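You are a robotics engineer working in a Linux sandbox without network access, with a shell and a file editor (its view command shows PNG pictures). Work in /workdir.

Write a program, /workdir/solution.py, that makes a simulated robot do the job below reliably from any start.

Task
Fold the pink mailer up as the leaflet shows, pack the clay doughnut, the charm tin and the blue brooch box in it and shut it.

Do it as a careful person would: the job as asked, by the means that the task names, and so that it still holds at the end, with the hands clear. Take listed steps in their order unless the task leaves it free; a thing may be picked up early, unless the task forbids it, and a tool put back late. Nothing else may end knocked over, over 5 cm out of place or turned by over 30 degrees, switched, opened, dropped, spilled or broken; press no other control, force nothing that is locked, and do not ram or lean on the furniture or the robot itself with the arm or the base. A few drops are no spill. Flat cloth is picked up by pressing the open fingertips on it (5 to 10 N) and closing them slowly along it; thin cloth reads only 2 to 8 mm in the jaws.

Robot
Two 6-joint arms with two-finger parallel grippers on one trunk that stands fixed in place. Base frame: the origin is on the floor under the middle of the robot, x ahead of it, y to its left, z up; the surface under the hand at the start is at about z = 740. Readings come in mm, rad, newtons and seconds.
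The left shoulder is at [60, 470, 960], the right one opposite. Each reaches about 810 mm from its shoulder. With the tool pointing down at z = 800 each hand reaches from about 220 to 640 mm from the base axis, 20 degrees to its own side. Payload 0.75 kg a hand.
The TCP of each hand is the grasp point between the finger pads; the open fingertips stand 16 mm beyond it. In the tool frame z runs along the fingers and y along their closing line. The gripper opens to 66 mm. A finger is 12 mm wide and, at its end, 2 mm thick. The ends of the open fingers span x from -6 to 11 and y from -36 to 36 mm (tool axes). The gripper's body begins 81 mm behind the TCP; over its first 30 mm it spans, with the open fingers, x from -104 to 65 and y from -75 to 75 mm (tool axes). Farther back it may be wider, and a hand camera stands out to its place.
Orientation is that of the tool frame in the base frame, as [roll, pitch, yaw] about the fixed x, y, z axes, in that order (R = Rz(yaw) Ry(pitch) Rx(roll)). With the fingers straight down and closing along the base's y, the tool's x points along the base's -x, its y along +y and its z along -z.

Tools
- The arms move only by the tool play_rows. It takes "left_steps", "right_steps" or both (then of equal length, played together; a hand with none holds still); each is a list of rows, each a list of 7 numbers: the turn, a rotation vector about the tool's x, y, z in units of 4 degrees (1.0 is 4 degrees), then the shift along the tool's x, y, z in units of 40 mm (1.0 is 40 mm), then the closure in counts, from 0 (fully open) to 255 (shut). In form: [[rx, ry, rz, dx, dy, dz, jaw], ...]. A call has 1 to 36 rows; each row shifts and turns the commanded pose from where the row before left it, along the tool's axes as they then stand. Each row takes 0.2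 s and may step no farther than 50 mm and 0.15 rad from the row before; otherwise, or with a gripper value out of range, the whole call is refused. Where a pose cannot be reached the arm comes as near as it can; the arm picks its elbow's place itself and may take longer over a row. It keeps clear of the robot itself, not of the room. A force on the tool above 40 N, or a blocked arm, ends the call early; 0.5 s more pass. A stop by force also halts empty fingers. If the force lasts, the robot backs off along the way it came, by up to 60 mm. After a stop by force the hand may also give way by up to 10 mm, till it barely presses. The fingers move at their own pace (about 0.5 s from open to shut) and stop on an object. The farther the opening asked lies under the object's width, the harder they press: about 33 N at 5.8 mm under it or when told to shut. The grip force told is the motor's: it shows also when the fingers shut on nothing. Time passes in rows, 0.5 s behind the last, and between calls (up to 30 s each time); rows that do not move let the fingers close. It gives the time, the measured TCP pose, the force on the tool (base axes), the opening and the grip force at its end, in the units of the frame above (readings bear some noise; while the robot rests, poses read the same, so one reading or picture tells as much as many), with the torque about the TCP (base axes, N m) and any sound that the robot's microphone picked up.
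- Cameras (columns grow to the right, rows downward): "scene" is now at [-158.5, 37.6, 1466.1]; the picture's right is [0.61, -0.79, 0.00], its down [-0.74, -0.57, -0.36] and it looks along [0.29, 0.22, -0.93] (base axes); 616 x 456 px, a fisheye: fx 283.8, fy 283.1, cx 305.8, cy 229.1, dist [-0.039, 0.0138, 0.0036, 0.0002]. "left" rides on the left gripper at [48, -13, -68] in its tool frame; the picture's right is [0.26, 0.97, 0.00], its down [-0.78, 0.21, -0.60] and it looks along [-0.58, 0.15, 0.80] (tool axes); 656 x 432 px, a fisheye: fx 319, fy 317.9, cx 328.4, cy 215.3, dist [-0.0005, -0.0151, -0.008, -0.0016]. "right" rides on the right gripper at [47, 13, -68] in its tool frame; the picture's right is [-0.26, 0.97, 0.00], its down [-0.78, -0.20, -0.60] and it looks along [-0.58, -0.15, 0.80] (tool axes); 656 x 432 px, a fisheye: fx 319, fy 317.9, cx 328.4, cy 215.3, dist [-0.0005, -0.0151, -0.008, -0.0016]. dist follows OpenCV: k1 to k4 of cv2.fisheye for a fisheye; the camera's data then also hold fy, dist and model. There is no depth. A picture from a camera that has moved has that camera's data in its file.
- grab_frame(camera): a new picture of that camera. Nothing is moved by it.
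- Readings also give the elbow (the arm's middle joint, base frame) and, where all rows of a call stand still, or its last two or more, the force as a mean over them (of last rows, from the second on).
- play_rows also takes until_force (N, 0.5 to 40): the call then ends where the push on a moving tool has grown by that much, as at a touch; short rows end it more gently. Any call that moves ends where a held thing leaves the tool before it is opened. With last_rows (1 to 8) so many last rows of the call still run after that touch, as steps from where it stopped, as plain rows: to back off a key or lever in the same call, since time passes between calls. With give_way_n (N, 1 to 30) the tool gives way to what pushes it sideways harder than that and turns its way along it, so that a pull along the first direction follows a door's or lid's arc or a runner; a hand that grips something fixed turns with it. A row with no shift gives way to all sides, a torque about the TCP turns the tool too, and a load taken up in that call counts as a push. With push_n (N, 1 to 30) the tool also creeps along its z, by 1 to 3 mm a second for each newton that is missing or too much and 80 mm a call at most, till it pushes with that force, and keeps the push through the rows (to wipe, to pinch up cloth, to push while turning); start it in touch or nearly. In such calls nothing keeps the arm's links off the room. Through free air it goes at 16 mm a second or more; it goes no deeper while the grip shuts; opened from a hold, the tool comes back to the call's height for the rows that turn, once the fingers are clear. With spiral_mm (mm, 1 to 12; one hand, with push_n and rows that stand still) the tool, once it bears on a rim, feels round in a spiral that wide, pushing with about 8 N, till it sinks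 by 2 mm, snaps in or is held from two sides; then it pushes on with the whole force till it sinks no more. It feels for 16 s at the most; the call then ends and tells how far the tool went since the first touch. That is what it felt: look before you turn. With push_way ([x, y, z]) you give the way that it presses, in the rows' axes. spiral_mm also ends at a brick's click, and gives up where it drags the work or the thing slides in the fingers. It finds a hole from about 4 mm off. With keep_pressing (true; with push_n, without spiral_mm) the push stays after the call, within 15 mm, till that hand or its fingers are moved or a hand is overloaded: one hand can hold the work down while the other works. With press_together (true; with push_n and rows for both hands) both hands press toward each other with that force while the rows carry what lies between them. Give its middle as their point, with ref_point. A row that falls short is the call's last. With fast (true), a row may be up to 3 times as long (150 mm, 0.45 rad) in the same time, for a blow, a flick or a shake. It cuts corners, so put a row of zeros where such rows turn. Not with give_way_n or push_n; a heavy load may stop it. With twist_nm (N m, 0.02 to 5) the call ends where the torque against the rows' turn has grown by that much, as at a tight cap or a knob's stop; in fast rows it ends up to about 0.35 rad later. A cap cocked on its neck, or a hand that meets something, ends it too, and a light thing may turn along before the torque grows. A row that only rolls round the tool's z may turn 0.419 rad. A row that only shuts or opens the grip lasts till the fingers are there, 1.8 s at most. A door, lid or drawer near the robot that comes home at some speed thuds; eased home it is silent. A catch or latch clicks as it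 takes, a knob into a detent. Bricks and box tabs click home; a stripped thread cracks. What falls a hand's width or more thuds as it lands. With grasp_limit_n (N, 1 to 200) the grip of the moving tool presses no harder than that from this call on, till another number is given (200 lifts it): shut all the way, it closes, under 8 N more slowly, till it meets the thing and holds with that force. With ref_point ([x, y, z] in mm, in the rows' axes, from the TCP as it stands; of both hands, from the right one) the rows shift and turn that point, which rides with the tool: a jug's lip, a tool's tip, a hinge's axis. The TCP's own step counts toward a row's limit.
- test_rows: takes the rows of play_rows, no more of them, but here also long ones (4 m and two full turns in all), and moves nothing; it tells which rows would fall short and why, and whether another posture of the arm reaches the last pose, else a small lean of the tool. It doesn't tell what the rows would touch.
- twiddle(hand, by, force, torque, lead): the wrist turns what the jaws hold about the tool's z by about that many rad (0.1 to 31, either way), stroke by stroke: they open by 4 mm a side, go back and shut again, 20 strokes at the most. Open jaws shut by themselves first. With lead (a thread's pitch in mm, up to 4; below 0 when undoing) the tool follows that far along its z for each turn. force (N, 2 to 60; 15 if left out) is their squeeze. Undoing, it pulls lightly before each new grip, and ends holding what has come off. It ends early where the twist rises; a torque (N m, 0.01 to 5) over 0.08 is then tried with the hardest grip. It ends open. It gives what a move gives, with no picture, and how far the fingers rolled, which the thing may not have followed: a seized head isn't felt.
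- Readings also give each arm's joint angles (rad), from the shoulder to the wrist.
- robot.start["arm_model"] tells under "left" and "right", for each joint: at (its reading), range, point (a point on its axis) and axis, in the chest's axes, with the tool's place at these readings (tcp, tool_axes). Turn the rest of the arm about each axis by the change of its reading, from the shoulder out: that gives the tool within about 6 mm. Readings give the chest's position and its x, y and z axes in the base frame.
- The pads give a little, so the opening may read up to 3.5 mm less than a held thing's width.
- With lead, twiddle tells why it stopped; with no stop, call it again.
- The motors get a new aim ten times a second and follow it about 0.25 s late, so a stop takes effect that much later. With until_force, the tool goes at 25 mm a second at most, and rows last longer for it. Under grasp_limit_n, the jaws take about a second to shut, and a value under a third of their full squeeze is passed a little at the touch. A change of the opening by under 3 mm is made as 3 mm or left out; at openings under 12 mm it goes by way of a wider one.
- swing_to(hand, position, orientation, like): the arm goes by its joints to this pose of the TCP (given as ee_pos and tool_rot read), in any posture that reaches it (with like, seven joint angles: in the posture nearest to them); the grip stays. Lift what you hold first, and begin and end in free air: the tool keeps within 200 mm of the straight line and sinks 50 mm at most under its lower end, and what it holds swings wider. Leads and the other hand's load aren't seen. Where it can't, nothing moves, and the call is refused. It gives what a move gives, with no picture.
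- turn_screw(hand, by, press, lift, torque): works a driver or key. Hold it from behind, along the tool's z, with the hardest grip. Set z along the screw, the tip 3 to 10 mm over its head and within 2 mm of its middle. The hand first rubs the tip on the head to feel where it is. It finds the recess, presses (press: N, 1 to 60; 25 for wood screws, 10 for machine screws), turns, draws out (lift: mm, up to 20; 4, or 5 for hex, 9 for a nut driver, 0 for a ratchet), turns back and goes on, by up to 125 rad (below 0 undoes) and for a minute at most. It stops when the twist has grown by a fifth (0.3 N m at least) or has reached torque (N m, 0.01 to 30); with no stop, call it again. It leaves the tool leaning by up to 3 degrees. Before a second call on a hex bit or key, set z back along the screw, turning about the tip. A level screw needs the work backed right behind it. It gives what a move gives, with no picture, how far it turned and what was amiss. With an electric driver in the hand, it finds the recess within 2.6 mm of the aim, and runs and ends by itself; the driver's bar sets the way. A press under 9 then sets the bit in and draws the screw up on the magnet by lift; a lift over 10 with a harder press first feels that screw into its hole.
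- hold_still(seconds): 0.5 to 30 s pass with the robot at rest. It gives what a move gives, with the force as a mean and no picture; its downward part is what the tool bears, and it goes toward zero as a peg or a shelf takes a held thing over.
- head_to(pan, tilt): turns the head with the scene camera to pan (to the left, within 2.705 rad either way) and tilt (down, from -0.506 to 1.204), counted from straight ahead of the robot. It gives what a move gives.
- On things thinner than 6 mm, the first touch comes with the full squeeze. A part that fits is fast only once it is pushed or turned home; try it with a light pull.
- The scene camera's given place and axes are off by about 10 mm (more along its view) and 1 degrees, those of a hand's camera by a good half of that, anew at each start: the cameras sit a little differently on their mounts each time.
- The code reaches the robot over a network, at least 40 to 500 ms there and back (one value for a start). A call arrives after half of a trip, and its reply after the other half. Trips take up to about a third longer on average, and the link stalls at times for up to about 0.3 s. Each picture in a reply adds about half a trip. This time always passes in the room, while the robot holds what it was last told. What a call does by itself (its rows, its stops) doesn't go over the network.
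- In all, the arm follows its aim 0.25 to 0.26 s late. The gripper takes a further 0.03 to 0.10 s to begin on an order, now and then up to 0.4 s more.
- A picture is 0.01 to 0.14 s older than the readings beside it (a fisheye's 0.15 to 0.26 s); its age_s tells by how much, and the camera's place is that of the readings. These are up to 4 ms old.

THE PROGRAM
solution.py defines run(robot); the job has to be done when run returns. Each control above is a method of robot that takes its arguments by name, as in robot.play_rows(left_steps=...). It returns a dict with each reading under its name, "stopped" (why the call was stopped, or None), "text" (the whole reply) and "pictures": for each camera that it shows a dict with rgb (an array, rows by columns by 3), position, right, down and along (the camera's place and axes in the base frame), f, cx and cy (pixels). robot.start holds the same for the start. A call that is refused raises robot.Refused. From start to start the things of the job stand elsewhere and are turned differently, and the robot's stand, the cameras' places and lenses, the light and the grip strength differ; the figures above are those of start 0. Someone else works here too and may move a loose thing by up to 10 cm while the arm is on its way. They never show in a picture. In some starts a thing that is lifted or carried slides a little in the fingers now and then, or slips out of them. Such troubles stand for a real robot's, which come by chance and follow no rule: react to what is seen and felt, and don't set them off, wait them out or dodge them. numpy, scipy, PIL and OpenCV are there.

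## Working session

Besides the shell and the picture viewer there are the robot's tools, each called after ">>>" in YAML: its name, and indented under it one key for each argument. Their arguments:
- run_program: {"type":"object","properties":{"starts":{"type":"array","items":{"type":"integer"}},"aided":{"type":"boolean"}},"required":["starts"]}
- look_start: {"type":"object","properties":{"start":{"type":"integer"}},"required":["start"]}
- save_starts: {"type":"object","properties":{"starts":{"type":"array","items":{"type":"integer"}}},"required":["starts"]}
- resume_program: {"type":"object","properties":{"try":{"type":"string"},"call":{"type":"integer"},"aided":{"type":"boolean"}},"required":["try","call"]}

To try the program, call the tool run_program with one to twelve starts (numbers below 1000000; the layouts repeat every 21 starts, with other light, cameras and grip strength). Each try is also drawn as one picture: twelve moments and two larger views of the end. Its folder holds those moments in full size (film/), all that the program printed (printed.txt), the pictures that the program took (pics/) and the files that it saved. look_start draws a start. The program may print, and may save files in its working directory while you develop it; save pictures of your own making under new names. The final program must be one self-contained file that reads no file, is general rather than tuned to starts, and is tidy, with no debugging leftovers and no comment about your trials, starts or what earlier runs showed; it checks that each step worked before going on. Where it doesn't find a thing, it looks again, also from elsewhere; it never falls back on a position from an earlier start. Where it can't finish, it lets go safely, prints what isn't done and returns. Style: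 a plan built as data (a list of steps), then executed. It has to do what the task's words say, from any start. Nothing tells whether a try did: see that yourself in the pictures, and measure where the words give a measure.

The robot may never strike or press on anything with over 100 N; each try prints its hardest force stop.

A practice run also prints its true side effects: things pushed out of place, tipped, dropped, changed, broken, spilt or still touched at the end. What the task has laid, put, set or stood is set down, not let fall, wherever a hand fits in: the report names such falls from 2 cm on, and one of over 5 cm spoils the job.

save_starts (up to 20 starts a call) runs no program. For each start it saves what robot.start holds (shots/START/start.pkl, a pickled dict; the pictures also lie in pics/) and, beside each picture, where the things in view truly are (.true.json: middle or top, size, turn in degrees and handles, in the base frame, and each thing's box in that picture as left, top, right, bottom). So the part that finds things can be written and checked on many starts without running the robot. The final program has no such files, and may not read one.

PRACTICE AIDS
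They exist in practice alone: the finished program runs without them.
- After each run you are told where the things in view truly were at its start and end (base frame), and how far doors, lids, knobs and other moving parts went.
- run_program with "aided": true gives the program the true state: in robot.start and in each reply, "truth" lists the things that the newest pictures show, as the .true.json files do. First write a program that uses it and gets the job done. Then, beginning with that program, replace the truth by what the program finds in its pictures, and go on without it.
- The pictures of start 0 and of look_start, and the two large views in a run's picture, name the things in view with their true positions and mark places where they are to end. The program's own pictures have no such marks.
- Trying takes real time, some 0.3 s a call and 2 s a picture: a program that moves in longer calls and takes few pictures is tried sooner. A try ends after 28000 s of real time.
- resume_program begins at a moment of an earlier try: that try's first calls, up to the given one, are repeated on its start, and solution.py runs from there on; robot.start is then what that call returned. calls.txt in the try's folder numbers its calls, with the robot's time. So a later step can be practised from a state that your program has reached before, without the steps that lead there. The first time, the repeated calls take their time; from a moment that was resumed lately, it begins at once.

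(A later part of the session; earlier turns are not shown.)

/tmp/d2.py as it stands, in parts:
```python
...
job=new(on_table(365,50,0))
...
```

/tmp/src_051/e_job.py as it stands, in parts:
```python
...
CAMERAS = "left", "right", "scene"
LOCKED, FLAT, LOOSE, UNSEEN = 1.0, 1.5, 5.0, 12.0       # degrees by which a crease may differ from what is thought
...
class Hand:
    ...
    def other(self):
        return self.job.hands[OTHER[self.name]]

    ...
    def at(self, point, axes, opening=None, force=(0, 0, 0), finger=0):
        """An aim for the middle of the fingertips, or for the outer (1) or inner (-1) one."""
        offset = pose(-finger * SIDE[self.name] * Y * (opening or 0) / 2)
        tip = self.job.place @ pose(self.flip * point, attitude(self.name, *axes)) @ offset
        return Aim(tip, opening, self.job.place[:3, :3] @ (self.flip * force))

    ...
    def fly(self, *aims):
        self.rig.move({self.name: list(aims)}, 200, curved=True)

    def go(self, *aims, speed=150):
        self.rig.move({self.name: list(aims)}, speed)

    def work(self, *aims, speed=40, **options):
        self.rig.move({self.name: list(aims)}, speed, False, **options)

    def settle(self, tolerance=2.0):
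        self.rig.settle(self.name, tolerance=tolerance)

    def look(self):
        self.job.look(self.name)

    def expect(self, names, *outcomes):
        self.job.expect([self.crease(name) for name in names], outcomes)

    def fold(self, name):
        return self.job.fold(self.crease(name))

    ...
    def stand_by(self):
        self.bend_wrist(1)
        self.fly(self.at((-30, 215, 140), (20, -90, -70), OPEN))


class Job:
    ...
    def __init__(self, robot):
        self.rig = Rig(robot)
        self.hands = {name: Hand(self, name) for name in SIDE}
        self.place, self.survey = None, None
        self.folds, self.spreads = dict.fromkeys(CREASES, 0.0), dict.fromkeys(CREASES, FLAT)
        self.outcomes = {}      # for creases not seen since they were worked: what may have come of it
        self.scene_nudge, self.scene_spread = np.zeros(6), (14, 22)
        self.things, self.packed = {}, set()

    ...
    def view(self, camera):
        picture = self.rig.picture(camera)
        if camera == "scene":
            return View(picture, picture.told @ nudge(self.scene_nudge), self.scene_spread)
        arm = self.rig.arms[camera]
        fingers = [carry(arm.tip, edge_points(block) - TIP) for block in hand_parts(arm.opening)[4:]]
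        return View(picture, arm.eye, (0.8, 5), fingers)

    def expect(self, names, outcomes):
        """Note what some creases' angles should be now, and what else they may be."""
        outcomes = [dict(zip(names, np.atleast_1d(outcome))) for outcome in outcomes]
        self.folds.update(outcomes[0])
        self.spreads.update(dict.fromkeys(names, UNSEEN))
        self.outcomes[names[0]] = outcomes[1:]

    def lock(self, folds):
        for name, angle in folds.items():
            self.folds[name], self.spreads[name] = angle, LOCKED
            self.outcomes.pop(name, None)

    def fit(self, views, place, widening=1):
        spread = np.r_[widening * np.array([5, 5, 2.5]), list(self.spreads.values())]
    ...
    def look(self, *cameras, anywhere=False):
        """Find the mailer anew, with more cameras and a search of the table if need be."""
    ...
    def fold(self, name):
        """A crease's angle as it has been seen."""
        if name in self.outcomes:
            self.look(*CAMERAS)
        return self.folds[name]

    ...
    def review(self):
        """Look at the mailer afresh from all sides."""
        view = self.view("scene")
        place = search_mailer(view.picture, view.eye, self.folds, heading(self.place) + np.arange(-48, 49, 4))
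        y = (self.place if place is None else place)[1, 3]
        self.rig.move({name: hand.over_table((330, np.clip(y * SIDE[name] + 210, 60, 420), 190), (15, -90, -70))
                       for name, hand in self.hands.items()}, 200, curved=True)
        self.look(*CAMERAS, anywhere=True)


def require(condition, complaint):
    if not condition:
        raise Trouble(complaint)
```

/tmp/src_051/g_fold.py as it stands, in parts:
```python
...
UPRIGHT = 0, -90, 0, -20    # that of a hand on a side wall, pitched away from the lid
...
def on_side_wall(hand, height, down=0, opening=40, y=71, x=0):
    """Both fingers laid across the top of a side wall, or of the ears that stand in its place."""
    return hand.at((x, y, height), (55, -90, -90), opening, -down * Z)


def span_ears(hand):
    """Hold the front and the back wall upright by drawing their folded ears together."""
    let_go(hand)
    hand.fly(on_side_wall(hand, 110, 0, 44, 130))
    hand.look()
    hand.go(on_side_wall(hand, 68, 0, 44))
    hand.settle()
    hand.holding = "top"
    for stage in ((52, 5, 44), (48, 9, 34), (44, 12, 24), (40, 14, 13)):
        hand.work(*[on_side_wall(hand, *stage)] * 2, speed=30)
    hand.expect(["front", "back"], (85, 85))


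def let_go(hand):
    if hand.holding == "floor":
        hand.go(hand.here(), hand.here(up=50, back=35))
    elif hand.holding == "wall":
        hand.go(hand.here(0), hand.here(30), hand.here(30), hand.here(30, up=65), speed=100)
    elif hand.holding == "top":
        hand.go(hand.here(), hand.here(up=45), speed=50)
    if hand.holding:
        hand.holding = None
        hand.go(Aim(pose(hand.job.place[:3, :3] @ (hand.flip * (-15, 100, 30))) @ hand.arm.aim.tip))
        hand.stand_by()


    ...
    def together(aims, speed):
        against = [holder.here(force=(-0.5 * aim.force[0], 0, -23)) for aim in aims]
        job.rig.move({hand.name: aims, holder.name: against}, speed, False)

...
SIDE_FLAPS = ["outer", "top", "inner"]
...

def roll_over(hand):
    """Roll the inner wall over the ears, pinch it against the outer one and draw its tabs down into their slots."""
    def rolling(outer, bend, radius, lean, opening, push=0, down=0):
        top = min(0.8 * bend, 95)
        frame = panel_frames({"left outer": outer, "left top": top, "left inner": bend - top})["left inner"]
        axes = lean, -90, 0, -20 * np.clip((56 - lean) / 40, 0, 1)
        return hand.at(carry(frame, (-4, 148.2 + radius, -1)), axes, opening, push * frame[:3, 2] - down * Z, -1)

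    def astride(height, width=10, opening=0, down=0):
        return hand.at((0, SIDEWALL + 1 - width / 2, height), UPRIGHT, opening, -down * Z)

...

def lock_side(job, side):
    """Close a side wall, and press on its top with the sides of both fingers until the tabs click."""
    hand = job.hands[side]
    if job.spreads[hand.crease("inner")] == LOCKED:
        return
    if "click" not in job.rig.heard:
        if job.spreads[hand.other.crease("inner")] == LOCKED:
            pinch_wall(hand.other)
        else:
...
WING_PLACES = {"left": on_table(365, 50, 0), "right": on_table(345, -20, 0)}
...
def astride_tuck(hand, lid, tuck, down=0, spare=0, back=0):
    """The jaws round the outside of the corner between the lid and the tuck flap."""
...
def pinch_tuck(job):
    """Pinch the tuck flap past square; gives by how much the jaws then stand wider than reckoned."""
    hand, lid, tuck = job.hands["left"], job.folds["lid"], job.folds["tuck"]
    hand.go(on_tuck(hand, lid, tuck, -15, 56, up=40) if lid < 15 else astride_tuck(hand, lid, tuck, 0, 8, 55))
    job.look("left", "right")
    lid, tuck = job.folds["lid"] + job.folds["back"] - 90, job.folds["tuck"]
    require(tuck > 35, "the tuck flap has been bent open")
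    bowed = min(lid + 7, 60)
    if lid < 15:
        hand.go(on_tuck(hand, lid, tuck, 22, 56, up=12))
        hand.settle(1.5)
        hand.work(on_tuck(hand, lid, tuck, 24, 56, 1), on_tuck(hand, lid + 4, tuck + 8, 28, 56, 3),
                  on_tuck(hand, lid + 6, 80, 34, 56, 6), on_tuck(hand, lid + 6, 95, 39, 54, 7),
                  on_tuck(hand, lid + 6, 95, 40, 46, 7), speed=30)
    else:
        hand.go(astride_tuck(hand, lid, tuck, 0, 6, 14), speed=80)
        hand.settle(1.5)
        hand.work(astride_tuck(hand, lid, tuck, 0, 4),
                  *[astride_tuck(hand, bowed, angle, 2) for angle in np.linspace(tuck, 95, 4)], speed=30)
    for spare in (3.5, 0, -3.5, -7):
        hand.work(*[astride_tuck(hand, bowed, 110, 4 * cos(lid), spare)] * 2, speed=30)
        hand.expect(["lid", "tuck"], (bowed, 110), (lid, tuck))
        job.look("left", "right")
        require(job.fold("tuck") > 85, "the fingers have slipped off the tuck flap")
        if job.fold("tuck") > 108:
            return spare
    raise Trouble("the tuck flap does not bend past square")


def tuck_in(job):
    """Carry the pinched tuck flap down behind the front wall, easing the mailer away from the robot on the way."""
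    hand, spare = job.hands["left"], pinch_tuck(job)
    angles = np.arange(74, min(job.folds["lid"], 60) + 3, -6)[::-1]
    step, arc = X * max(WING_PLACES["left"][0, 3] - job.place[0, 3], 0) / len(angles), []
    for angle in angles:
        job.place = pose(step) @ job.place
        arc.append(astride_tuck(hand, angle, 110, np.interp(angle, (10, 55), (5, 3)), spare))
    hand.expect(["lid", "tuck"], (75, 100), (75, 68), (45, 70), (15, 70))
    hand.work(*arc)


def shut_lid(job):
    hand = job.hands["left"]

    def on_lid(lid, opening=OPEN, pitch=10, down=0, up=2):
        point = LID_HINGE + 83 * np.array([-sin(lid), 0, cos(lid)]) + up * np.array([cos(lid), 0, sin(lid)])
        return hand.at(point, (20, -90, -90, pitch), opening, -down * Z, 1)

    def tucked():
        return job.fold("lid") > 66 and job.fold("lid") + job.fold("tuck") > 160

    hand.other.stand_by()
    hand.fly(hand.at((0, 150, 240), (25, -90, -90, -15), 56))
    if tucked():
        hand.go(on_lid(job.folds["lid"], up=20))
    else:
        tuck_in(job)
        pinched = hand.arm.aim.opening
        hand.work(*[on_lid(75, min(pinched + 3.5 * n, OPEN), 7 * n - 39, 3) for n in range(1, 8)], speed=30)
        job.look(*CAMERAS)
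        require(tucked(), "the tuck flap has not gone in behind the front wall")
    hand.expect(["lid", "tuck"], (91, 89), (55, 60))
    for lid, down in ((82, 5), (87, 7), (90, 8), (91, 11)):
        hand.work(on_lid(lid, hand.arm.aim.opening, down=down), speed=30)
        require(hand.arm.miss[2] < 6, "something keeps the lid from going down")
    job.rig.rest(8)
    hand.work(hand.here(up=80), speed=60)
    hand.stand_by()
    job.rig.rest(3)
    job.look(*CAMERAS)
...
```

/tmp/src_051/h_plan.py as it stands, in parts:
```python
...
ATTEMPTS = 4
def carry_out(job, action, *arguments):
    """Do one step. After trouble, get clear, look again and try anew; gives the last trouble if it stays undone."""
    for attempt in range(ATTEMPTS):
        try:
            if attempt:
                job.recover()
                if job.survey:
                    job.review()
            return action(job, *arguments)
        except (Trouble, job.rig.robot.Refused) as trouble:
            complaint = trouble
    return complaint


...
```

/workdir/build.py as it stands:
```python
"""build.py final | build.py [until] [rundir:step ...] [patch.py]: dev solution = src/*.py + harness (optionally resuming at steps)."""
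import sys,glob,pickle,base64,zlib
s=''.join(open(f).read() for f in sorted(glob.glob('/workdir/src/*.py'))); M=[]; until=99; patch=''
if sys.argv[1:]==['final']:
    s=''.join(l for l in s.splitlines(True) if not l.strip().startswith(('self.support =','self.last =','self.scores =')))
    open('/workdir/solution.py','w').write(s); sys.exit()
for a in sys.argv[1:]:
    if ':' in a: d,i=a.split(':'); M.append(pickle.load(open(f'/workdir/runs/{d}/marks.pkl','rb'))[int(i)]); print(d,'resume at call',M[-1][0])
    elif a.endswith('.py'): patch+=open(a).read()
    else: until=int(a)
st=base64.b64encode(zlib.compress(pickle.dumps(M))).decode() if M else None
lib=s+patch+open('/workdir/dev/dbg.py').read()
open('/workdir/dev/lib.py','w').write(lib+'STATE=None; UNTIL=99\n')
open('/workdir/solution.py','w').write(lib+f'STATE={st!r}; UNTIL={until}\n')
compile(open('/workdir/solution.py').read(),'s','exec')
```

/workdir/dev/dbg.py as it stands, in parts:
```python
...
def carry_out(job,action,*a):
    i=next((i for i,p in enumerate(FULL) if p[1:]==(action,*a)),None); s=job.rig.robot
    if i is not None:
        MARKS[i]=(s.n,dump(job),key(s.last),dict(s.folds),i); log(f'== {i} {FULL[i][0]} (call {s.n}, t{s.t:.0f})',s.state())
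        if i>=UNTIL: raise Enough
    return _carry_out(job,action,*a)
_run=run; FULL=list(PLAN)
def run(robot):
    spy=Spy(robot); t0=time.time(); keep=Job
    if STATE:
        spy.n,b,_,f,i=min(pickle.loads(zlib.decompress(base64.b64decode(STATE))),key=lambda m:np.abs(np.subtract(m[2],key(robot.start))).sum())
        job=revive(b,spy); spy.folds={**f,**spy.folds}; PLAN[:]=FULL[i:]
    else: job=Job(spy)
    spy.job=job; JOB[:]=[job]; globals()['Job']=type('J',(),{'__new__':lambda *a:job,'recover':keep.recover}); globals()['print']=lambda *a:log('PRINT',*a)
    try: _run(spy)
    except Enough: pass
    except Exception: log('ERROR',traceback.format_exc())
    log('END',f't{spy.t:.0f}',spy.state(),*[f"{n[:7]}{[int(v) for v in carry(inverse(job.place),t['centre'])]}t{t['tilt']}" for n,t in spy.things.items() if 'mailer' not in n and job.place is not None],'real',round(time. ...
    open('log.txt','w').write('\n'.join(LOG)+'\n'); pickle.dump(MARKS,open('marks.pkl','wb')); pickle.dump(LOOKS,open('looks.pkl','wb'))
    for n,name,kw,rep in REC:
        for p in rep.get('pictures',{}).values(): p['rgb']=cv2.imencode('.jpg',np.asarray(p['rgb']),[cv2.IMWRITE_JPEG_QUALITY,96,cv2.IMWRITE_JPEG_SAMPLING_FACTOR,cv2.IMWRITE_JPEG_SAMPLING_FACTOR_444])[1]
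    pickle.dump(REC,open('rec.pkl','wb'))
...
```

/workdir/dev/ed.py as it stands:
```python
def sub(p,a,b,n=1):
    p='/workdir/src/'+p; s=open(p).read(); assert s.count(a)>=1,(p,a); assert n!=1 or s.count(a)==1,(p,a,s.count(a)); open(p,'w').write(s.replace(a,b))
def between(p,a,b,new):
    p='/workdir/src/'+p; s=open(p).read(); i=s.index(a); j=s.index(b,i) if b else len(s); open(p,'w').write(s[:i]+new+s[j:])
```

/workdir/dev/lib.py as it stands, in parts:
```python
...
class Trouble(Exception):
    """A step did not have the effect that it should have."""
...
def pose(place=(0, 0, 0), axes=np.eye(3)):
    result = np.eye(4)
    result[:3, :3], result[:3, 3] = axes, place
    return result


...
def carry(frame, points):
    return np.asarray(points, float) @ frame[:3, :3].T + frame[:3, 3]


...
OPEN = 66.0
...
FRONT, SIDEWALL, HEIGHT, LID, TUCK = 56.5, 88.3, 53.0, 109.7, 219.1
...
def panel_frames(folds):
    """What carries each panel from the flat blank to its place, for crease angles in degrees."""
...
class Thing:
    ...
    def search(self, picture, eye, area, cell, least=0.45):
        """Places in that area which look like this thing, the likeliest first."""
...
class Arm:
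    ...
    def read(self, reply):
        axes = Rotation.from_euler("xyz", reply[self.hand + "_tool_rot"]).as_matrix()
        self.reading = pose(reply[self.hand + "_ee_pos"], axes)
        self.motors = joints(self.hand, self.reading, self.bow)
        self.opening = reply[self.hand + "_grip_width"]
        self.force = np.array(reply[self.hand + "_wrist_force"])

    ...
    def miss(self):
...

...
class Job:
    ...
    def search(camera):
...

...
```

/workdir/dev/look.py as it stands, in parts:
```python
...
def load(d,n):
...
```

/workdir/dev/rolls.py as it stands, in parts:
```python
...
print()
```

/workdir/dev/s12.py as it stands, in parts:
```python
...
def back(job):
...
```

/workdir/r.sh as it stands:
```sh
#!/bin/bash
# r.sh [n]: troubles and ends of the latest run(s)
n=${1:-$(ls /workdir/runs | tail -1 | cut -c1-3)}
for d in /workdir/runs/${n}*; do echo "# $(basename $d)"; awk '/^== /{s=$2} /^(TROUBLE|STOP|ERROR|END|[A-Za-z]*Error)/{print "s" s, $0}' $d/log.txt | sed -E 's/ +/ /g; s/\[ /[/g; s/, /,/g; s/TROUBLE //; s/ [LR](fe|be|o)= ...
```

View /tmp/a.png

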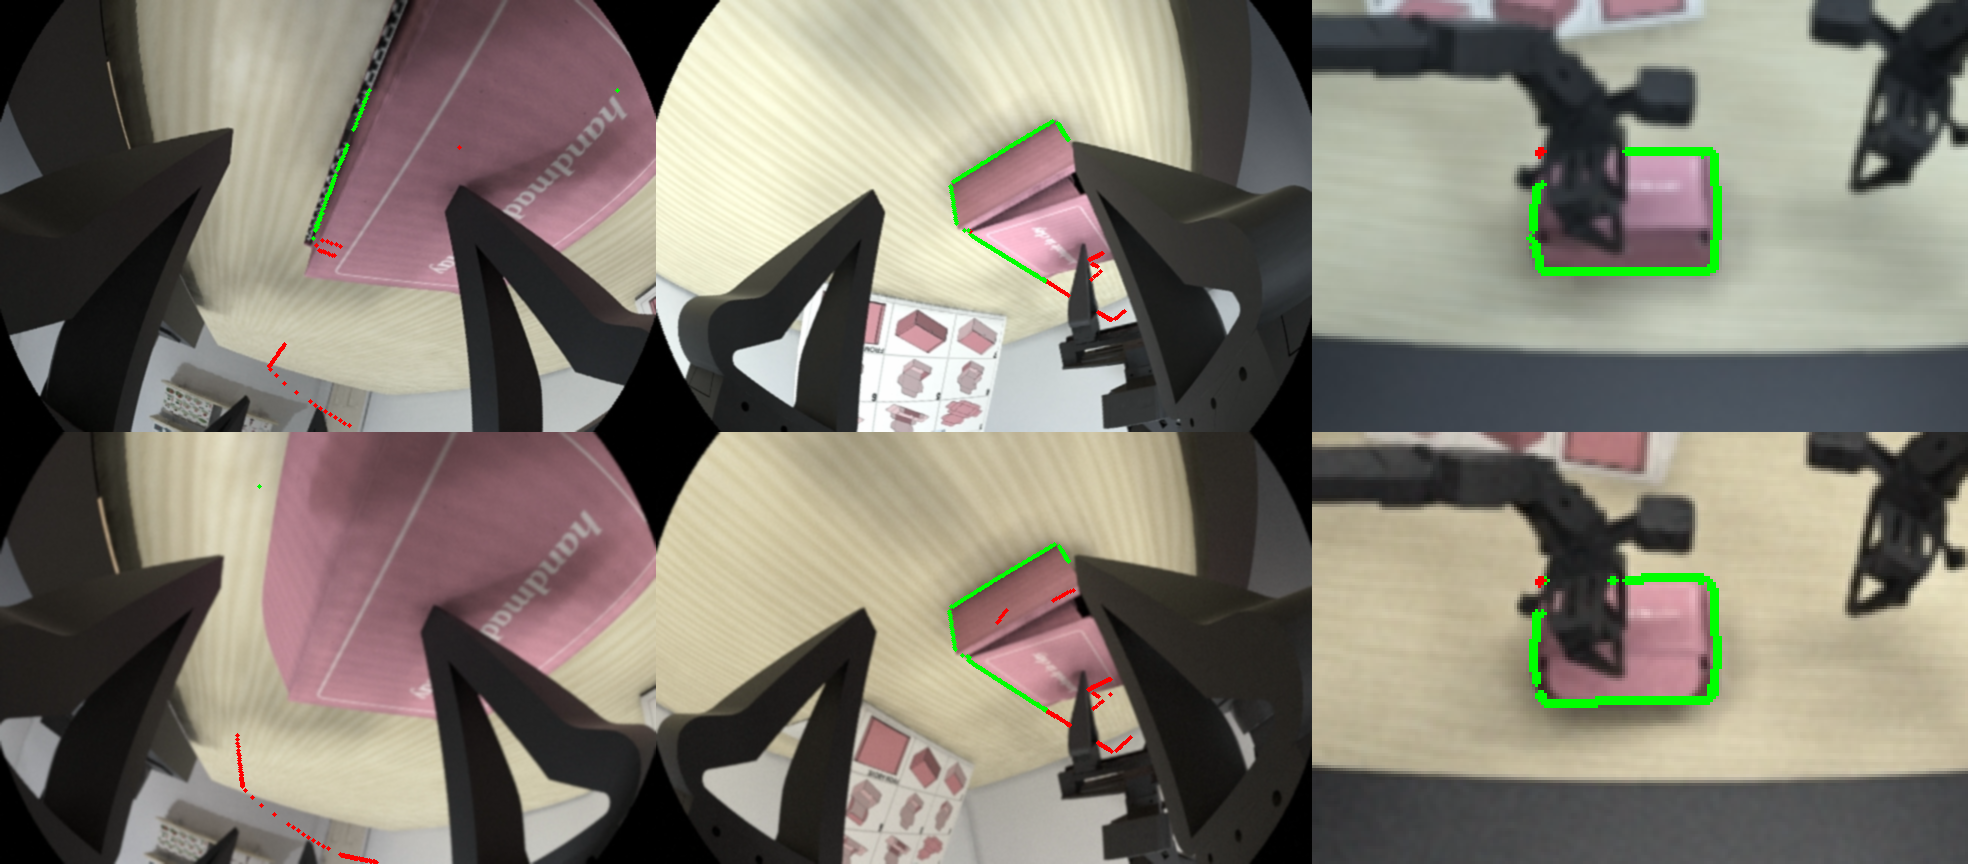

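```bash
cd /workdir; for s in 38 39 42 44 45 48; do grep "tuck_in\|pinch_tuck:20\|pinch_tuck:11\|shut_lid:17" runs/051_start$s/log.txt | head -7 | python3 -c "
import sys,re
print($s,*['z%.0f w%.1f %s/%s/%s'%(float(re.search(r' m\[([^]]*)',l)[1].split()[2]),float(re.search(r' w(\S+)',l)[1]),*[dict(re.findall(r' (\w+)=(-?\d+)',l)).get(k) for k in ('back','lid','tuck')]) for l in sys.stdin if ' w' in l],sep=' | ')"; done; cat dev/ed.py dev/d2.py; sed -n 1,200p dev/dry.py | cut -c1-260
```

```text
38 | z-3 w45.8 90/8/99 | z0 w39.1 91/7/106 | z0 w36.1 91/7/109 | z-4 w36.1 91/75/102 | z-4 w60.3 91/78/99
39 | z-3 w46.6 91/8/97 | z1 w39.0 91/8/105 | z-0 w34.2 91/7/112 | z-3 w34.4 91/74/108 | z-3 w59.6 91/77/100
42 | z-4 w46.1 90/8/101 | z2 w39.4 91/8/105 | z0 w36.0 91/7/111 | z-3 w36.0 None/74/104 | z-4 w59.5 None/77/100
44 | z-4 w46.0 90/7/100 | z0 w37.2 91/7/108 | z-4 w38.2 91/74/101 | z-4 w63.2 91/77/100 | z-1 w40.0 91/77/100 | z-0 w35.1 91/77/100 | z-1 w32.0 91/77/100
45 | z-4 w46.1 91/8/101 | z1 w39.4 91/9/106 | z-0 w35.8 91/8/109 | z12 w37.4 92/64/105 | z-3 w60.6 92/77/64 | z-1 w40.3 None/58/64 | z-5 w38.2 91/62/66
48 | z-3 w46.1 90/7/99 | z1 w39.4 90/7/105 | z1 w36.2 90/7/109 | z-3 w36.5 None/74/102 | z-5 w60.3 None/78/99
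def sub(p,a,b,n=1):
    p='/workdir/src/'+p; s=open(p).read(); assert s.count(a)>=1,(p,a); assert n!=1 or s.count(a)==1,(p,a,s.count(a)); open(p,'w').write(s.replace(a,b))
def between(p,a,b,new):
    p='/workdir/src/'+p; s=open(p).read(); i=s.index(a); j=s.index(b,i) if b else len(s); open(p,'w').write(s[:i]+new+s[j:])
import sys; sys.argv+=['-p']; sys.path[:0]=['/workdir/dev','/workdir']
import dry,lib; from dry import *; from tl import start,truth
Rig.move=move; Rig.swing=swing; Rig.settle=Rig.rest=Rig.picture=lambda *a,**k:None; lib.require=lambda *a:None; dry.STEP=[26]
def look(s,*a,**k):
    s.outcomes.clear()
    if s.folds['tuck']==108: s.folds['tuck']=110
Job.look=look
def new(pl):
    job=Job(type('R',(),{'start':start(13),'n':0,'state':lambda:''})); JOB[:]=[job]; dry.job=job; job.place=pl; job.park(); return job
for x,y,a,lid,tuck in ((358,50,0,0,58),(336,69,4,43,75),(314,83,-19,53,75),(328,52,0,16,75),(400,50,0,16,75)):
    job=new(on_table(x,y,a))
    for h in job.hands.values(): h.fly(h.over_table((330,job.place[1,3]*SIDE[h.name]+210,190),(15,-90,-70)))
    job.folds=dict.fromkeys(CREASES,90.); job.folds.update(lid=lid,tuck=tuck); print('case',x,y,a,lid); shut_lid(job)
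"""dry.py x y heading first last [-r]: run the plan without robot, printing tight clearances."""
import sys; sys.path.insert(0,'/workdir/dev')
import lib; from lib import *
from scipy.spatial import ConvexHull
from functools import lru_cache
@lru_cache(None)
def geo(o): return hand_points(o),[np.unique(ConvexHull(p).equations.round(6),axis=0) for p in hand_parts(o)]
NAMES=['rail','block','eye','wrist','tip+','tip-','fin+','fin-']
def sdf(aim,pts):
    p=carry(inverse(aim.tip@pose(-TIP)),pts); return np.array([(p@e[:,:3].T+e[:,3]).max(1).min() for e in geo(round(aim.opening))[1]])
def pts(aim): return carry(aim.tip@pose(-TIP),geo(round(aim.opening))[0])
def apart(a,b): return min(sdf(a,pts(b)).min(),sdf(b,pts(a)).min())
GRID={}
for n,(*_,o) in PANELS.items():
    g=np.stack(np.meshgrid(np.arange(-110,270,5.),np.arange(-200,201,5.)),-1).reshape(-1,2); g=np.r_[g[within(o,g)],RIMS[n][0][:,:2],o]; GRID[n]=np.c_[g,np.full(len(g),1.5)]
def panels(job,aim,folds,lim=4):
    F=panel_frames(folds); out=[]
    for n,g in GRID.items():
        d=sdf(aim,carry(job.place@F[n],g))-1.5
        out+=[f'{short(n)}/{NAMES[k]}:{v:.0f}' for k,v in enumerate(d) if v<lim]
    return ' '.join(out)
def near(job,aim):
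    F=panel_frames(job.folds); out={}
    for n,g in GRID.items():
        d=sdf(aim,carry(job.place@F[n],g[::2]))-1.5; k=d.argmin(); out[short(n)+'/'+NAMES[k][:3]]=d[k]
    return out
LOW=[]
def move(self,ways,speed=150,free=True,curved=False,**o):
    ways={h:[self.arms[h].aim]+(w if isinstance(w,list) else [w]) for h,w in ways.items()}; W={}
    def low(k,v): W[k]=min(W.get(k,1e9),v)
    for i in range(1,max(map(len,ways.values()))):
        legs={}
        for h,w in ways.items():
            a,b=w[min(i,len(w))-1],w[min(i,len(w)-1)]; b.opening=a.opening if b.opening is None else b.opening
            legs[h]=(Arm.curve if curved else Arm.leg)(self.arms[h],a,b)
        n=int(max(max(l/14,a/0.2) for _,l,a in legs.values()))+1
        for t in np.arange(1,n+1)/n:
            for h,l in legs.items():
                a=self.arms[h].aim=l[0](t); self.arms[h].motors=self.arms[h].motors_for(a.tip); self.arms[h].opening=a.opening; low(h[0]+'lee',leeway(h,a.tip,self.arms[h].bow))
                p=pts(a); low(h[0]+'tab',p[geo(round(a.opening))[0][:,2]<-30,2].min()-TABLE)
                if STEP[0]<23: LOW.append(p)
                if free and '-p' in sys.argv and job.hands[h].holding is None:
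                    for k,v in near(job,a).items(): low(h[0]+':'+k,v+4)
            low('hands',apart(*[a.aim for a in self.arms.values()]))
    t={k:round(v-4*(':' in k)) for k,v in W.items() if v<9}
    if t: print(STEP[0],where(),*[f'{k}={v}' for k,v in t.items()])
def swing(self,h,tip,bow=None):
    a=self.arms[h]; a.bow=bow or a.bow; a.aim=Aim(tip,a.aim.opening); a.motors=a.motors_for(tip)
def look(self,*a,**k): self.outcomes.clear()
if __name__=='__main__':
    sys.path.insert(0,'/workdir'); from tl import start
    Rig.move=move; Rig.swing=swing; Rig.settle=Rig.rest=Rig.picture=lambda *a,**k:None; Job.look=look; lib.require=lambda *a:None; lib.look_closely=lambda *a:0; Job.view=lambda *a:type("V",(),{"picture":0,"eye":0}); Thing.search=lambda *a:[]
    job=Job(type('R',(),{'start':start(13),'n':0,'state':lambda:''})); JOB[:]=[job]; job.workplace=job.place=on_table(*map(float,sys.argv[1:4])); job.park(); STEP=[0]
    job.things={DOUGHNUT.name:on_table(420,-400,0),TIN.name:on_table(320,-400,0),BROOCH_BOX.name:on_table(560,355,-97)}
    out=sys.stdout
    for i in range(4,int(sys.argv[5])+1):
        STEP[0]=i; sys.stdout=out if i>=int(sys.argv[4]) else open('/dev/null','w')
        if i==4 or '-r' in sys.argv:
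            job.park()
            for h in job.hands.values(): h.holding=None; h.fly(h.over_table((330,job.place[1,3]*SIDE[h.name]+210,190),(15,-90,-70)))
        PLAN[i][1](job,*PLAN[i][2:])
    P=np.concatenate(LOW); Q=P[P[:,2]<TABLE+35]; print('low y',Q[:,1].min().round(),Q[:,1].max().round(),'x',Q[:,0].min().round(),Q[:,0].max().round(),'far',(P[:,0]-0.3*(P[:,2]-TABLE)).max().round())
```

```bash
cd /workdir; python3 - <<'E'
exec(open('dev/ed.py').read())
# outcomes re-armed on review
sub('e_job.py','''        self.outcomes = {}      # for creases not seen since they were worked: what may have come of it
''','''        self.outcomes = {}      # for creases not seen since they were worked: what may have come of it
        self.worked = {}        # the same for all that were worked in the present step
''')
sub('e_job.py','''        self.outcomes[names[0]] = outcomes[1:]
''','''        self.outcomes[names[0]], self.worked[names[0]] = outcomes[1:], outcomes
''')
sub('e_job.py','''            self.folds[name], self.spreads[name] = angle, LOCKED
            self.outcomes.pop(name, None)
''','''            self.folds[name], self.spreads[name] = angle, LOCKED
            self.outcomes.pop(name, None)
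            self.worked.pop(name, None)
''')
sub('e_job.py','''        """Look at the mailer afresh from all sides."""
''','''        """Look at the mailer afresh from all sides; what was being folded may have sprung back."""
        for name, outcomes in self.worked.items():
            self.outcomes[name] = outcomes
            self.spreads.update(dict.fromkeys(outcomes[0], UNSEEN))
''')
sub('h_plan.py','''    for attempt in range(ATTEMPTS):
''','''    job.worked = {}
    for attempt in range(ATTEMPTS):
''')
# lid
sub('g_fold.py','''    for spare in (3.5, 0, -3.5, -7):''','''    for spare in (2, -1.5, -5, -8.5):''')
sub('g_fold.py','''        if job.fold("tuck") > 108:
            return spare
    raise Trouble("the tuck flap does not bend past square")
''','''        if job.fold("tuck") > 113.5:
            break
    require(job.fold("tuck") > 107, "the tuck flap does not bend past square")
    return spare
''')
between('g_fold.py','def tuck_in(job):','def shut_lid','''def tuck_in(job):
    """Carry the pinched tuck flap down behind the front wall, easing the mailer away from the robot on the way."""
    hand, spare = job.hands["left"], pinch_tuck(job)
    angles = np.arange(56, min(job.folds["lid"], 50) + 3, -6)[::-1]
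    step, arc = X * max(WING_PLACES["left"][0, 3] - job.place[0, 3], 0) / len(angles), []
    for angle in angles:
        job.place = pose(step) @ job.place
        arc.append(astride_tuck(hand, angle, 110, np.interp(angle, (10, 55), (5, 3)), spare))
    hand.expect(["lid", "tuck"], (75, 100), (75, 68), (45, 66), (30, 66), (15, 66))
    for tighter in (0, 3.5, 7):
        hand.work(*arc, *[astride_tuck(hand, angle, 110, 3, spare - tighter) for angle in (56, 62, 68, 73)])
        if hand.arm.miss[2] < 4:
            return
        arc = [astride_tuck(hand, 56, 110, 3, spare - tighter)]
    hand.work(*arc)
    raise Trouble("the lid's flaps catch on the walls")


''')
sub('g_fold.py','''    hand.other.stand_by()
    hand.fly(hand.at((0, 150, 240), (25, -90, -90, -15), 56))
    if tucked():''','''    hand.other.stand_by()
    hand.other.go(hand.other.at((-55, 200, 115), (30, -90, -90)))
    hand.fly(hand.at((0, 150, 240), (25, -90, -90, -15), 56))
    if job.fold("lid") > 66:
        hand.expect(["tuck"], 177 - job.fold("lid"), 66)
    if tucked():''')
sub('g_fold.py','''min(pinched + 3.5 * n, OPEN), 7 * n - 39, 3) for n in range(1, 8)]''','''min(pinched + 3.5 * n, OPEN), 6 * n - 38, 3) for n in range(1, 9)]''')
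sub('g_fold.py','''    hand.expect(["lid", "tuck"], (91, 89), (55, 60))''','''    hand.expect(["lid", "tuck"], (91, 89), (77, 100), (55, 62))''')
# side walls
between('g_fold.py','def span_ears(hand):','def let_go','''def spanning(hand, tightness):
    return [on_side_wall(hand, 52 - 12 * tightness, 5 + 9 * tightness, 44 - 31 * tightness)] * 2


def span_ears(hand):
    """Hold the front and the back wall upright by drawing their folded ears together."""
    let_go(hand)
    hand.fly(on_side_wall(hand, 110, 0, 44, 130))
    hand.look()
    hand.go(on_side_wall(hand, 68, 0, 44))
    hand.settle()
    hand.holding = "top"
    for tightness in np.linspace(0, 1, 4):
        hand.work(*spanning(hand, tightness), speed=30)
    hand.expect(["front", "back"], (88, 86), (76, 74))


''')
between('g_fold.py','def roll_over(hand):','def lock_side','''def astride_side(hand, height, width=10, opening=0, down=0):
    return hand.at((0, SIDEWALL + 1 - width / 2, height), UPRIGHT, opening, -down * Z)


def roll_over(hand):
    """Roll the inner wall over the ears and pinch it against the outer one."""
    def axes(lean):
        return lean, -90, 0, -20 * np.clip((56 - lean) / 40, 0, 1)

    def on_inner(outer, bend, radius, lean, opening, push=0, down=0):
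        top = min(0.8 * bend, 95)
        frame = panel_frames({"left outer": outer, "left top": top, "left inner": bend - top})["left inner"]
        return hand.at(carry(frame, (-4, 148.2 + radius, -1)), axes(lean), opening, push * frame[:3, 2] - down * Z, -1)

    def on_outer(outer, radius, lean, opening, push=0, down=0):
        frame = panel_frames({"left outer": outer})["left outer"]
        return hand.at(carry(frame, (-4, SIDEWALL + radius, 0)), axes(lean), opening, push * frame[:3, 2] - down * Z, 1)

    hand.fly(hand.at((-6, 200, 85), (50, -90, 0), OPEN, finger=-1))
    hand.look()
    outer, bent = min(hand.fold("outer") - 6, 65), max(hand.fold("top") + hand.fold("inner") - 12, 0)
    hand.expect(SIDE_FLAPS, (90, 76, 103), (54, 40, 66), (85, 60, 60), (50, 10, 70), (46, 20, 20))
    if bent < 45:
        hand.work(on_inner(outer, bent, 44, 50, OPEN), on_inner(65, bent, 42, 52, OPEN, 1),
                  on_inner(90, bent, 40, 54, OPEN, 2, 1))
        hand.work(*[on_inner(outer, bend, 38, *rest) for outer, bend, *rest in (
            (92, 22, 54, OPEN, 4, 2), (92, 45, 52, OPEN, 4, 1), (92, 68, 42, 64, 5, 0),
            (90, 90, 28, 58, 0, 5), (90, 112, 14, 52, 0, 5), (90, 135, 4, 44, 0, 5)) if bend > bent])
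        hand.work(astride_side(hand, 15, 30, 36, 2))
    else:       # once creased, the inner wall no longer draws the outer one up: the other finger has to do that
        hand.work(on_outer(outer - 12, 80, 50, OPEN), on_outer(outer - 12, 42, 50, OPEN),
                  on_outer(70, 42, 42, OPEN, 2), on_outer(90, 42, 30, 60, 4))
        hand.work(on_outer(90, 40, 16, 48, 5, 2), on_outer(90, 34, 8, 42, 5, 6))
        hand.work(on_outer(90, 26, 3, 36, 4, 6), on_outer(90, 15, 0, 32, 2, 4))
    hand.work(astride_side(hand, 15, 22), astride_side(hand, 15, 14), *[astride_side(hand, 15)] * 3)
    require(hand.arm.opening < 13, f"the {hand.name} inner wall does not go down behind the ears")


def draw_down(hand):
    """Slide down the pinched side wall so that its tabs go into their slots, varying the hold on the far ears."""
    for tightness, grip in ((0.8, 7), (1.15, 7), (0.6, 8), (1, 9), (None, 9)):
        hand.work(*[astride_side(hand, 15)] * 4, grasp_limit_n=grip)
        for height, down in ((13, 10), (11, 16), (9, 2.9 * grip)):
            hand.work(*[astride_side(hand, height, down=down)] * 3)
        hand.work(*[astride_side(hand, 12, opening=opening) for opening in (0, 14, 14)], grasp_limit_n=200)
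        if "click" in hand.rig.heard or not tightness:
            break
        if hand.other.holding == "top":
            hand.other.work(*spanning(hand.other, tightness), speed=30)
        hand.work(astride_side(hand, 17, opening=14), *[astride_side(hand, 15)] * 4)
    hand.work(*[astride_side(hand, height, opening=24) for height in (12, 12, 75)], speed=80)
    hand.go(hand.at((-25, 140, 115), UPRIGHT))


''')
sub('g_fold.py','''        roll_over(hand)
''','''        roll_over(hand)
        draw_down(hand)
''')
# harness: resume at a look
s=open('build.py').read()
s=s.replace('''    if ':' in a: d,i''','''    if '@' in a:
        d,i,n=a.replace('@',':').split(':'); n=int(n); rep=[r[3] for r in pickle.load(open(f'/workdir/runs/{d}/rec.pkl','rb')) if r[0]<n and 'left_ee_pos' in r[3]][-1]
        M.append((n-1,pickle.load(open(f'/workdir/runs/{d}/looks.pkl','rb'))[n],(*rep['left_ee_pos'],*rep['right_ee_pos']),{'relook':0},int(i))); print(d,'resume at call',n-1)
    elif ':' in a: d,i''')
open('build.py','w').write(s)
s=open('dev/dbg.py').read()
s=s.replace('''    try: _run(spy)
''','''    try:
        if 'relook' in spy.folds:
            del spy.folds['relook']; job.survey=True; job.view('scene'); job.folds.update(spy.folds); job.look(*CAMERAS,anywhere=True)
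        _run(spy)
''')
open('dev/dbg.py','w').write(s)
E
python3 build.py 14 051_start47:13 051_start47:13@333; python3 dev/d2.py | tail -32 | cut -c1-150; grep -n "worked\|outcomes" src/g_fold.py
```

```text
051_start47 resume at call 295
051_start47 resume at call 332
case 358 50 0 0
case 336 69 4 43
case 314 83 -19 53
26 tuck_in:10 llee=-8
26 shut_lid:20 llee=-9
case 328 52 0 16
case 400 50 0 16
26 pinch_tuck:3 llee=-5
26 pinch_tuck:15 llee=4
```

```bash
cd /workdir; sed -i 's/if i>=UNTIL: raise Enough/if i==UNTIL: raise Enough/' dev/dbg.py; python3 build.py 14 051_start47:13 051_start47:13@333 051_start45:26@542
```

```text
051_start47 resume at call 295
051_start47 resume at call 332
051_start45 resume at call 541
```

>>> resume_program:
  try: "051_start47"
  call: 295
  aided: true

```text
start 47: the program ran to its end; ended at 591 s after 54 calls; force stops 0; side effects: none; picture: runs/052_start47/film.png
truly, at the start (base frame, mm): pink mailer middle [332.0, 218.0, 741.0], turned -111.0 degrees; clay doughnut middle [335.0, -42.0, 749.0], turned -122.0 degrees; pink mailer inside top [336.0, 216.0, 743.0], turned -111.0 degrees; charm tin middle [563.0, -137.0, 750.0], turned 35.0 degrees; blue brooch box middle [532.0, 422.0, 750.0], turned -123.0 degrees; pink mailer right inner wall middle [271.0, 55.0, 741.0], turned to 0.0 degrees (shut 90.0, open 0.0); pink mailer right wall top middle [281.0, 82.0, 741.0], turned to 0.0 degrees (shut 90.0, open 0.0); pink mailer right outer wall middle [292.0, 110.0, 741.0], turned to -0.0 degrees (shut 90.0, open 0.0); pink mailer right back ear middle [370.0, 87.0, 741.0], turned to 0.0 degrees (shut 90.0, open 0.0); pink mailer right front ear middle [217.0, 144.0, 741.0], turned to -0.0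 degrees (shut 90.0, open 0.0); pink mailer right lid wing middle [454.0, 70.0, 741.0], turned to 0.0 degrees (shut 90.0, open 0.0); pink mailer left outer wall middle [372.0, 326.0, 741.0], turned to -0.0 degrees (shut 90.0, open 0.0); pink mailer left wall top middle [383.0, 354.0, 741.0], turned to 0.0 degrees (shut 90.0, open 0.0); pink mailer left back ear middle [447.0, 292.0, 741.0], turned to 0.0 degrees (shut 90.0, open 0.0); pink mailer back wall middle [410.0, 189.0, 741.0], turned to -0.0 degrees (shut 90.0, open 0.0); pink mailer left inner wall middle [393.0, 381.0, 741.0], turned to 0.0 degrees (shut 90.0, open 0.0)
truly, at the end (base frame, mm): pink mailer middle [370.0, -5.0, 742.0], turned -91.0 degrees; clay doughnut middle [423.0, -394.0, 749.0], turned -171.0 degrees; pink mailer inside top [374.0, -5.0, 743.0], turned -91.0 degrees; charm tin middle [325.0, -396.0, 750.0], turned -16.0 degrees; blue brooch box middle [532.0, 422.0, 750.0], turned -123.0 degrees; pink mailer left inner wall middle [371.0, 143.0, 803.0], turned to 1.4 degrees (shut 90.0, open 0.0); pink mailer right inner wall middle [368.0, -179.0, 742.0], turned to 0.2 degrees (shut 90.0, open 0.0); pink mailer right wall top middle [369.0, -150.0, 742.0], turned to 0.6 degrees (shut 90.0, open 0.0); pink mailer left wall top middle [371.0, 124.0, 781.0], turned to 1.4 degrees (shut 90.0, open 0.0); pink mailer right front ear middle [329.0, -92.0, 773.0], turned to 83.2 degrees (shut 90.0, open 0.0); pink mailer right outer wall middle [369.0, -120.0, 742.0], turned to 0.1 degrees (shut 90.0, open 0.0); pink mailer left outer wall middle [371.0, 102.0, 760.0], turned to 44.6 degrees (shut 90.0, open 0.0); pink mailer left front ear middle [331.0, 79.0, 773.0], turned to 92.1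 degrees (shut 90.0, open 0.0); pink mailer right back ear middle [451.0, -115.0, 742.0], turned to 1.2 degrees (shut 90.0, open 0.0); pink mailer left back ear middle [453.0, 104.0, 742.0], turned to 0.3 degrees (shut 90.0, open 0.0)
truly, parts that move: pink mailer right inner wall turns from 90 (shut) to 0 (open) degrees: 0 at the start, 0 to 0.3 on the way, 0.2 at the end; pink mailer right wall top turns from 90 (shut) to 0 (open) degrees: 0 at the start, -0.1 to 0.6 on the way, 0.6 at the end; pink mailer right outer wall turns from 90 (shut) to 0 (open) degrees: -0 at the start, -0.1 to 4.7 on the way, 0.1 at the end; pink mailer right back ear turns from 90 (shut) to 0 (open) degrees: 0 at the start, 0 to 4.3 on the way, 1.2 at the end; pink mailer right front ear turns from 90 (shut) to 0 (open) degrees: -0 at the start, -3.7 to 157.1 on the way, 83.2 at the end; pink mailer right lid wing turns from 90 (shut) to 0 (open) degrees: 0 at the start, 0 to 1.3 on the way, 1.3 at the end; pink mailer left outer wall turns from 90 (shut) to 0 (open) degrees: -0 at the start, -1.7 to 82.9 on the way, 44.6 at the end; pink mailer left wall top turns from 90 (shut) to 0 (open) degrees: 0 at the start, 0 to 8.3 on the way, 1.4 at the end
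```

>>> resume_program:
  try: "051_start47"
  call: 332
  aided: true

```text
start 47: the program ran to its end; ended at 583 s after 4 calls; force stops 1, the hardest at 51 N; side effects: mailer front is still touched; picture: runs/053_start47/film.png
truly, at the start (base frame, mm): pink mailer middle [332.0, 218.0, 741.0], turned -111.0 degrees; clay doughnut middle [335.0, -42.0, 749.0], turned -122.0 degrees; pink mailer inside top [336.0, 216.0, 743.0], turned -111.0 degrees; charm tin middle [563.0, -137.0, 750.0], turned 35.0 degrees; blue brooch box middle [532.0, 422.0, 750.0], turned -123.0 degrees; pink mailer right inner wall middle [271.0, 55.0, 741.0], turned to 0.0 degrees (shut 90.0, open 0.0); pink mailer right wall top middle [281.0, 82.0, 741.0], turned to 0.0 degrees (shut 90.0, open 0.0); pink mailer right outer wall middle [292.0, 110.0, 741.0], turned to -0.0 degrees (shut 90.0, open 0.0); pink mailer right back ear middle [370.0, 87.0, 741.0], turned to 0.0 degrees (shut 90.0, open 0.0); pink mailer right front ear middle [217.0, 144.0, 741.0], turned to -0.0 degrees (shut 90.0, open 0.0); pink mailer right lid wing middle [454.0, 70.0, 741.0], turned to 0.0 degrees (shut 90.0, open 0.0); pink mailer left outer wall middle [372.0, 326.0, 741.0], turned to -0.0 degrees (shut 90.0, open 0.0); pink mailer left wall top middle [383.0, 354.0, 741.0], turned to 0.0 degrees (shut 90.0, open 0.0); pink mailer left back ear middle [447.0, 292.0, 741.0], turned to 0.0 degrees (shut 90.0, open 0.0); pink mailer back wall middle [410.0, 189.0, 741.0], turned to -0.0 degrees (shut 90.0, open 0.0); pink mailer left inner wall middle [393.0, 381.0, 741.0], turned to 0.0 degrees (shut 90.0, open 0.0)
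truly, at the end (base frame, mm): pink mailer middle [264.0, 10.0, 742.0], turned -109.0 degrees; clay doughnut middle [423.0, -394.0, 749.0], turned -171.0 degrees; pink mailer inside top [268.0, 9.0, 743.0], turned -109.0 degrees; charm tin middle [325.0, -396.0, 750.0], turned -16.0 degrees; blue brooch box middle [532.0, 422.0, 750.0], turned -123.0 degrees; pink mailer left inner wall middle [317.0, 163.0, 777.0], turned to 3.6 degrees (shut 90.0, open 0.0); pink mailer left wall top middle [311.0, 145.0, 755.0], turned to 34.3 degrees (shut 90.0, open 0.0); pink mailer left front ear middle [258.0, 101.0, 770.0], turned to 91.7 degrees (shut 90.0, open 0.0); pink mailer left outer wall middle [301.0, 118.0, 747.0], turned to 11.5 degrees (shut 90.0, open 0.0); pink mailer right back ear middle [305.0, -120.0, 742.0], turned to 1.2 degrees (shut 90.0, open 0.0); pink mailer right lid wing middle [389.0, -135.0, 742.0], turned to 1.3 degrees (shut 90.0, open 0.0); pink mailer left back ear middle [377.0, 87.0, 742.0], turned to 0.3 degrees (shut 90.0, open 0.0); pink mailer right inner wall middle [207.0, -155.0, 742.0], turned to 0.2 degrees (shut 90.0, open 0.0); pink mailer right wall top middle [217.0, -127.0, 742.0], turned to 0.6 degrees (shut 90.0, open 0.0); pink mailer right outer wall middle [226.0, -99.0, 742.0], turned to -0.0 degrees (shut 90.0, open 0.0); pink mailer right front ear middle [202.0, -60.0, 770.0], turned to 86.9 degrees (shut 90.0, open 0.0)
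truly, parts that move: pink mailer right inner wall turns from 90 (shut) to 0 (open) degrees: 0 at the start, 0 to 0.2 on the way, 0.2 at the end; pink mailer right wall top turns from 90 (shut) to 0 (open) degrees: 0 at the start, 0 to 0.6 on the way, 0.6 at the end; pink mailer right outer wall turns from 90 (shut) to 0 (open) degrees: -0 at the start, -0 to 0.9 on the way, -0 at the end; pink mailer right back ear turns from 90 (shut) to 0 (open) degrees: 0 at the start, 0 to 1.3 on the way, 1.2 at the end; pink mailer right front ear turns from 90 (shut) to 0 (open) degrees: -0 at the start, -0 to 93.2 on the way, 86.9 at the end; pink mailer right lid wing turns from 90 (shut) to 0 (open) degrees: 0 at the start, 0 to 1.3 on the way, 1.3 at the end; pink mailer left outer wall turns from 90 (shut) to 0 (open) degrees: -0 at the start, -0.1 to 44.6 on the way, 11.5 at the end; pink mailer left wall top turns from 90 (shut) to 0 (open) degrees: 0 at the start, 0 to 88.8 on the way, 34.3 at the end
```

>>> resume_program:
  try: "051_start45"
  call: 541
  aided: true

```text
start 45: the program ran to its end; ended at 1046 s after 4 calls; force stops 0; side effects: charm tin was dropped, not set down; charm tin was let fall 6 cm into its place; picture: runs/054_start45/film.png
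truly, at the start (base frame, mm): pink mailer middle [303.0, 159.0, 741.0], turned -96.0 degrees; clay doughnut middle [434.0, -149.0, 749.0], turned 62.0 degrees; pink mailer inside top [307.0, 159.0, 743.0], turned -96.0 degrees; charm tin middle [576.0, 1.0, 750.0], turned 87.0 degrees; blue brooch box middle [511.0, 413.0, 750.0], turned 119.0 degrees; pink mailer right inner wall middle [283.0, -14.0, 741.0], turned to 0.0 degrees (shut 90.0, open 0.0); pink mailer right wall top middle [286.0, 15.0, 741.0], turned to 0.0 degrees (shut 90.0, open 0.0); pink mailer right outer wall middle [290.0, 45.0, 741.0], turned to -0.0 degrees (shut 90.0, open 0.0); pink mailer right back ear middle [372.0, 41.0, 741.0], turned to 0.0 degrees (shut 90.0, open 0.0); pink mailer right front ear middle [209.0, 60.0, 741.0], turned to -0.0 degrees (shut 90.0, open 0.0); pink mailer left back ear middle [396.0, 259.0, 741.0], turned to 0.0 degrees (shut 90.0, open 0.0); pink mailer left wall top middle [319.0, 303.0, 741.0], turned to 0.0 degrees (shut 90.0, open 0.0); pink mailer left outer wall middle [316.0, 274.0, 741.0], turned to -0.0 degrees (shut 90.0, open 0.0); pink mailer left inner wall middle [322.0, 332.0, 741.0], turned to 0.0 degrees (shut 90.0, open 0.0); pink mailer right lid wing middle [457.0, 45.0, 741.0], turned to 0.0 degrees (shut 90.0, open 0.0); pink mailer left lid wing middle [478.0, 236.0, 741.0], turned to 0.0 degrees (shut 90.0, open 0.0)
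truly, at the end (base frame, mm): 
truly, parts that move: pink mailer right inner wall turns from 90 (shut) to 0 (open) degrees: 0 at the start, 0 to 110.3 on the way, 87 at the end; pink mailer right wall top turns from 90 (shut) to 0 (open) degrees: 0 at the start, -0.1 to 98.4 on the way, 92.2 at the end; pink mailer right outer wall turns from 90 (shut) to 0 (open) degrees: -0 at the start, -0.1 to 90.5 on the way, 89.5 at the end; pink mailer right back ear turns from 90 (shut) to 0 (open) degrees: 0 at the start, -1.3 to 164.4 on the way, 89.5 at the end; pink mailer right front ear turns from 90 (shut) to 0 (open) degrees: -0 at the start, -4.4 to 151.3 on the way, 89.5 at the end; pink mailer left back ear turns from 90 (shut) to 0 (open) degrees: 0 at the start, -3.8 to 141.2 on the way, 89.5 at the end; pink mailer left wall top turns from 90 (shut) to 0 (open) degrees: 0 at the start, 0 to 99 on the way, 91 at the end; pink mailer left outer wall turns from 90 (shut) to 0 (open) degrees: -0 at the start, -2.1 to 90.5 on the way, 89.5 at the end
```

```bash
cd /workdir; for n in 052 053 054; do ./r.sh $n; done; python3 dev/rolls.py runs/05[23]_*
```

```text
# 052_start47
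s13 302 span_ears:4 the mailer does not look as it should | M[370,-5,742]a-1 front=73 Lfe=92 Lo=45 Lt=1 Li=1 Rfe=83 Rbe=1
s13 315 review:10 the mailer does not look as it should | M[370,-5,742]a-1 front=73 Lfe=92 Lo=45 Lt=1 Li=1 Rfe=83 Rbe=1
s13 328 review:10 the mailer does not look as it should | M[370,-5,742]a-1 front=73 Lfe=92 Lo=45 Lt=1 Li=1 Rfe=83 Rbe=1
s13 341 review:10 the mailer does not look as it should | M[370,-5,742]a-1 front=73 Lfe=92 Lo=45 Lt=1 Li=1 Rfe=83 Rbe=1
s13 END t591 M[370,-5,742]a-1 Lfe=92 Lo=45 Lt=1 Li=1 Rfe=83 Rbe=1 clay do[63,-386,9]t0 charm t[-34,-390,10]t0 blue br[151,432,10]t0 real 60 cpu 9
# 053_start47
s 336 run:9 the mailer does not look as it should | M[264,10,742]a-19 Lfe=92 Lo=12 Lt=34 Li=4 Rfe=87 Rbe=1 Rw=1
s ERROR Traceback (most recent call last):
s END t0 M[264,10,742]a-19 Lfe=92 Lo=12 Lt=34 Li=4 Rfe=87 Rbe=1 Rw=1 clay do[56,-384,9]t0 charm t[-41,-387,10]t0 blue br[155,432,10]t0 real 5 cpu 3
# 054_start45
s ERROR Traceback (most recent call last):
s AttributeError: 'bool' object has no attribute '__dict__'. Did you mean: '__dir__'?
s END t0 real 4 cpu 2
```

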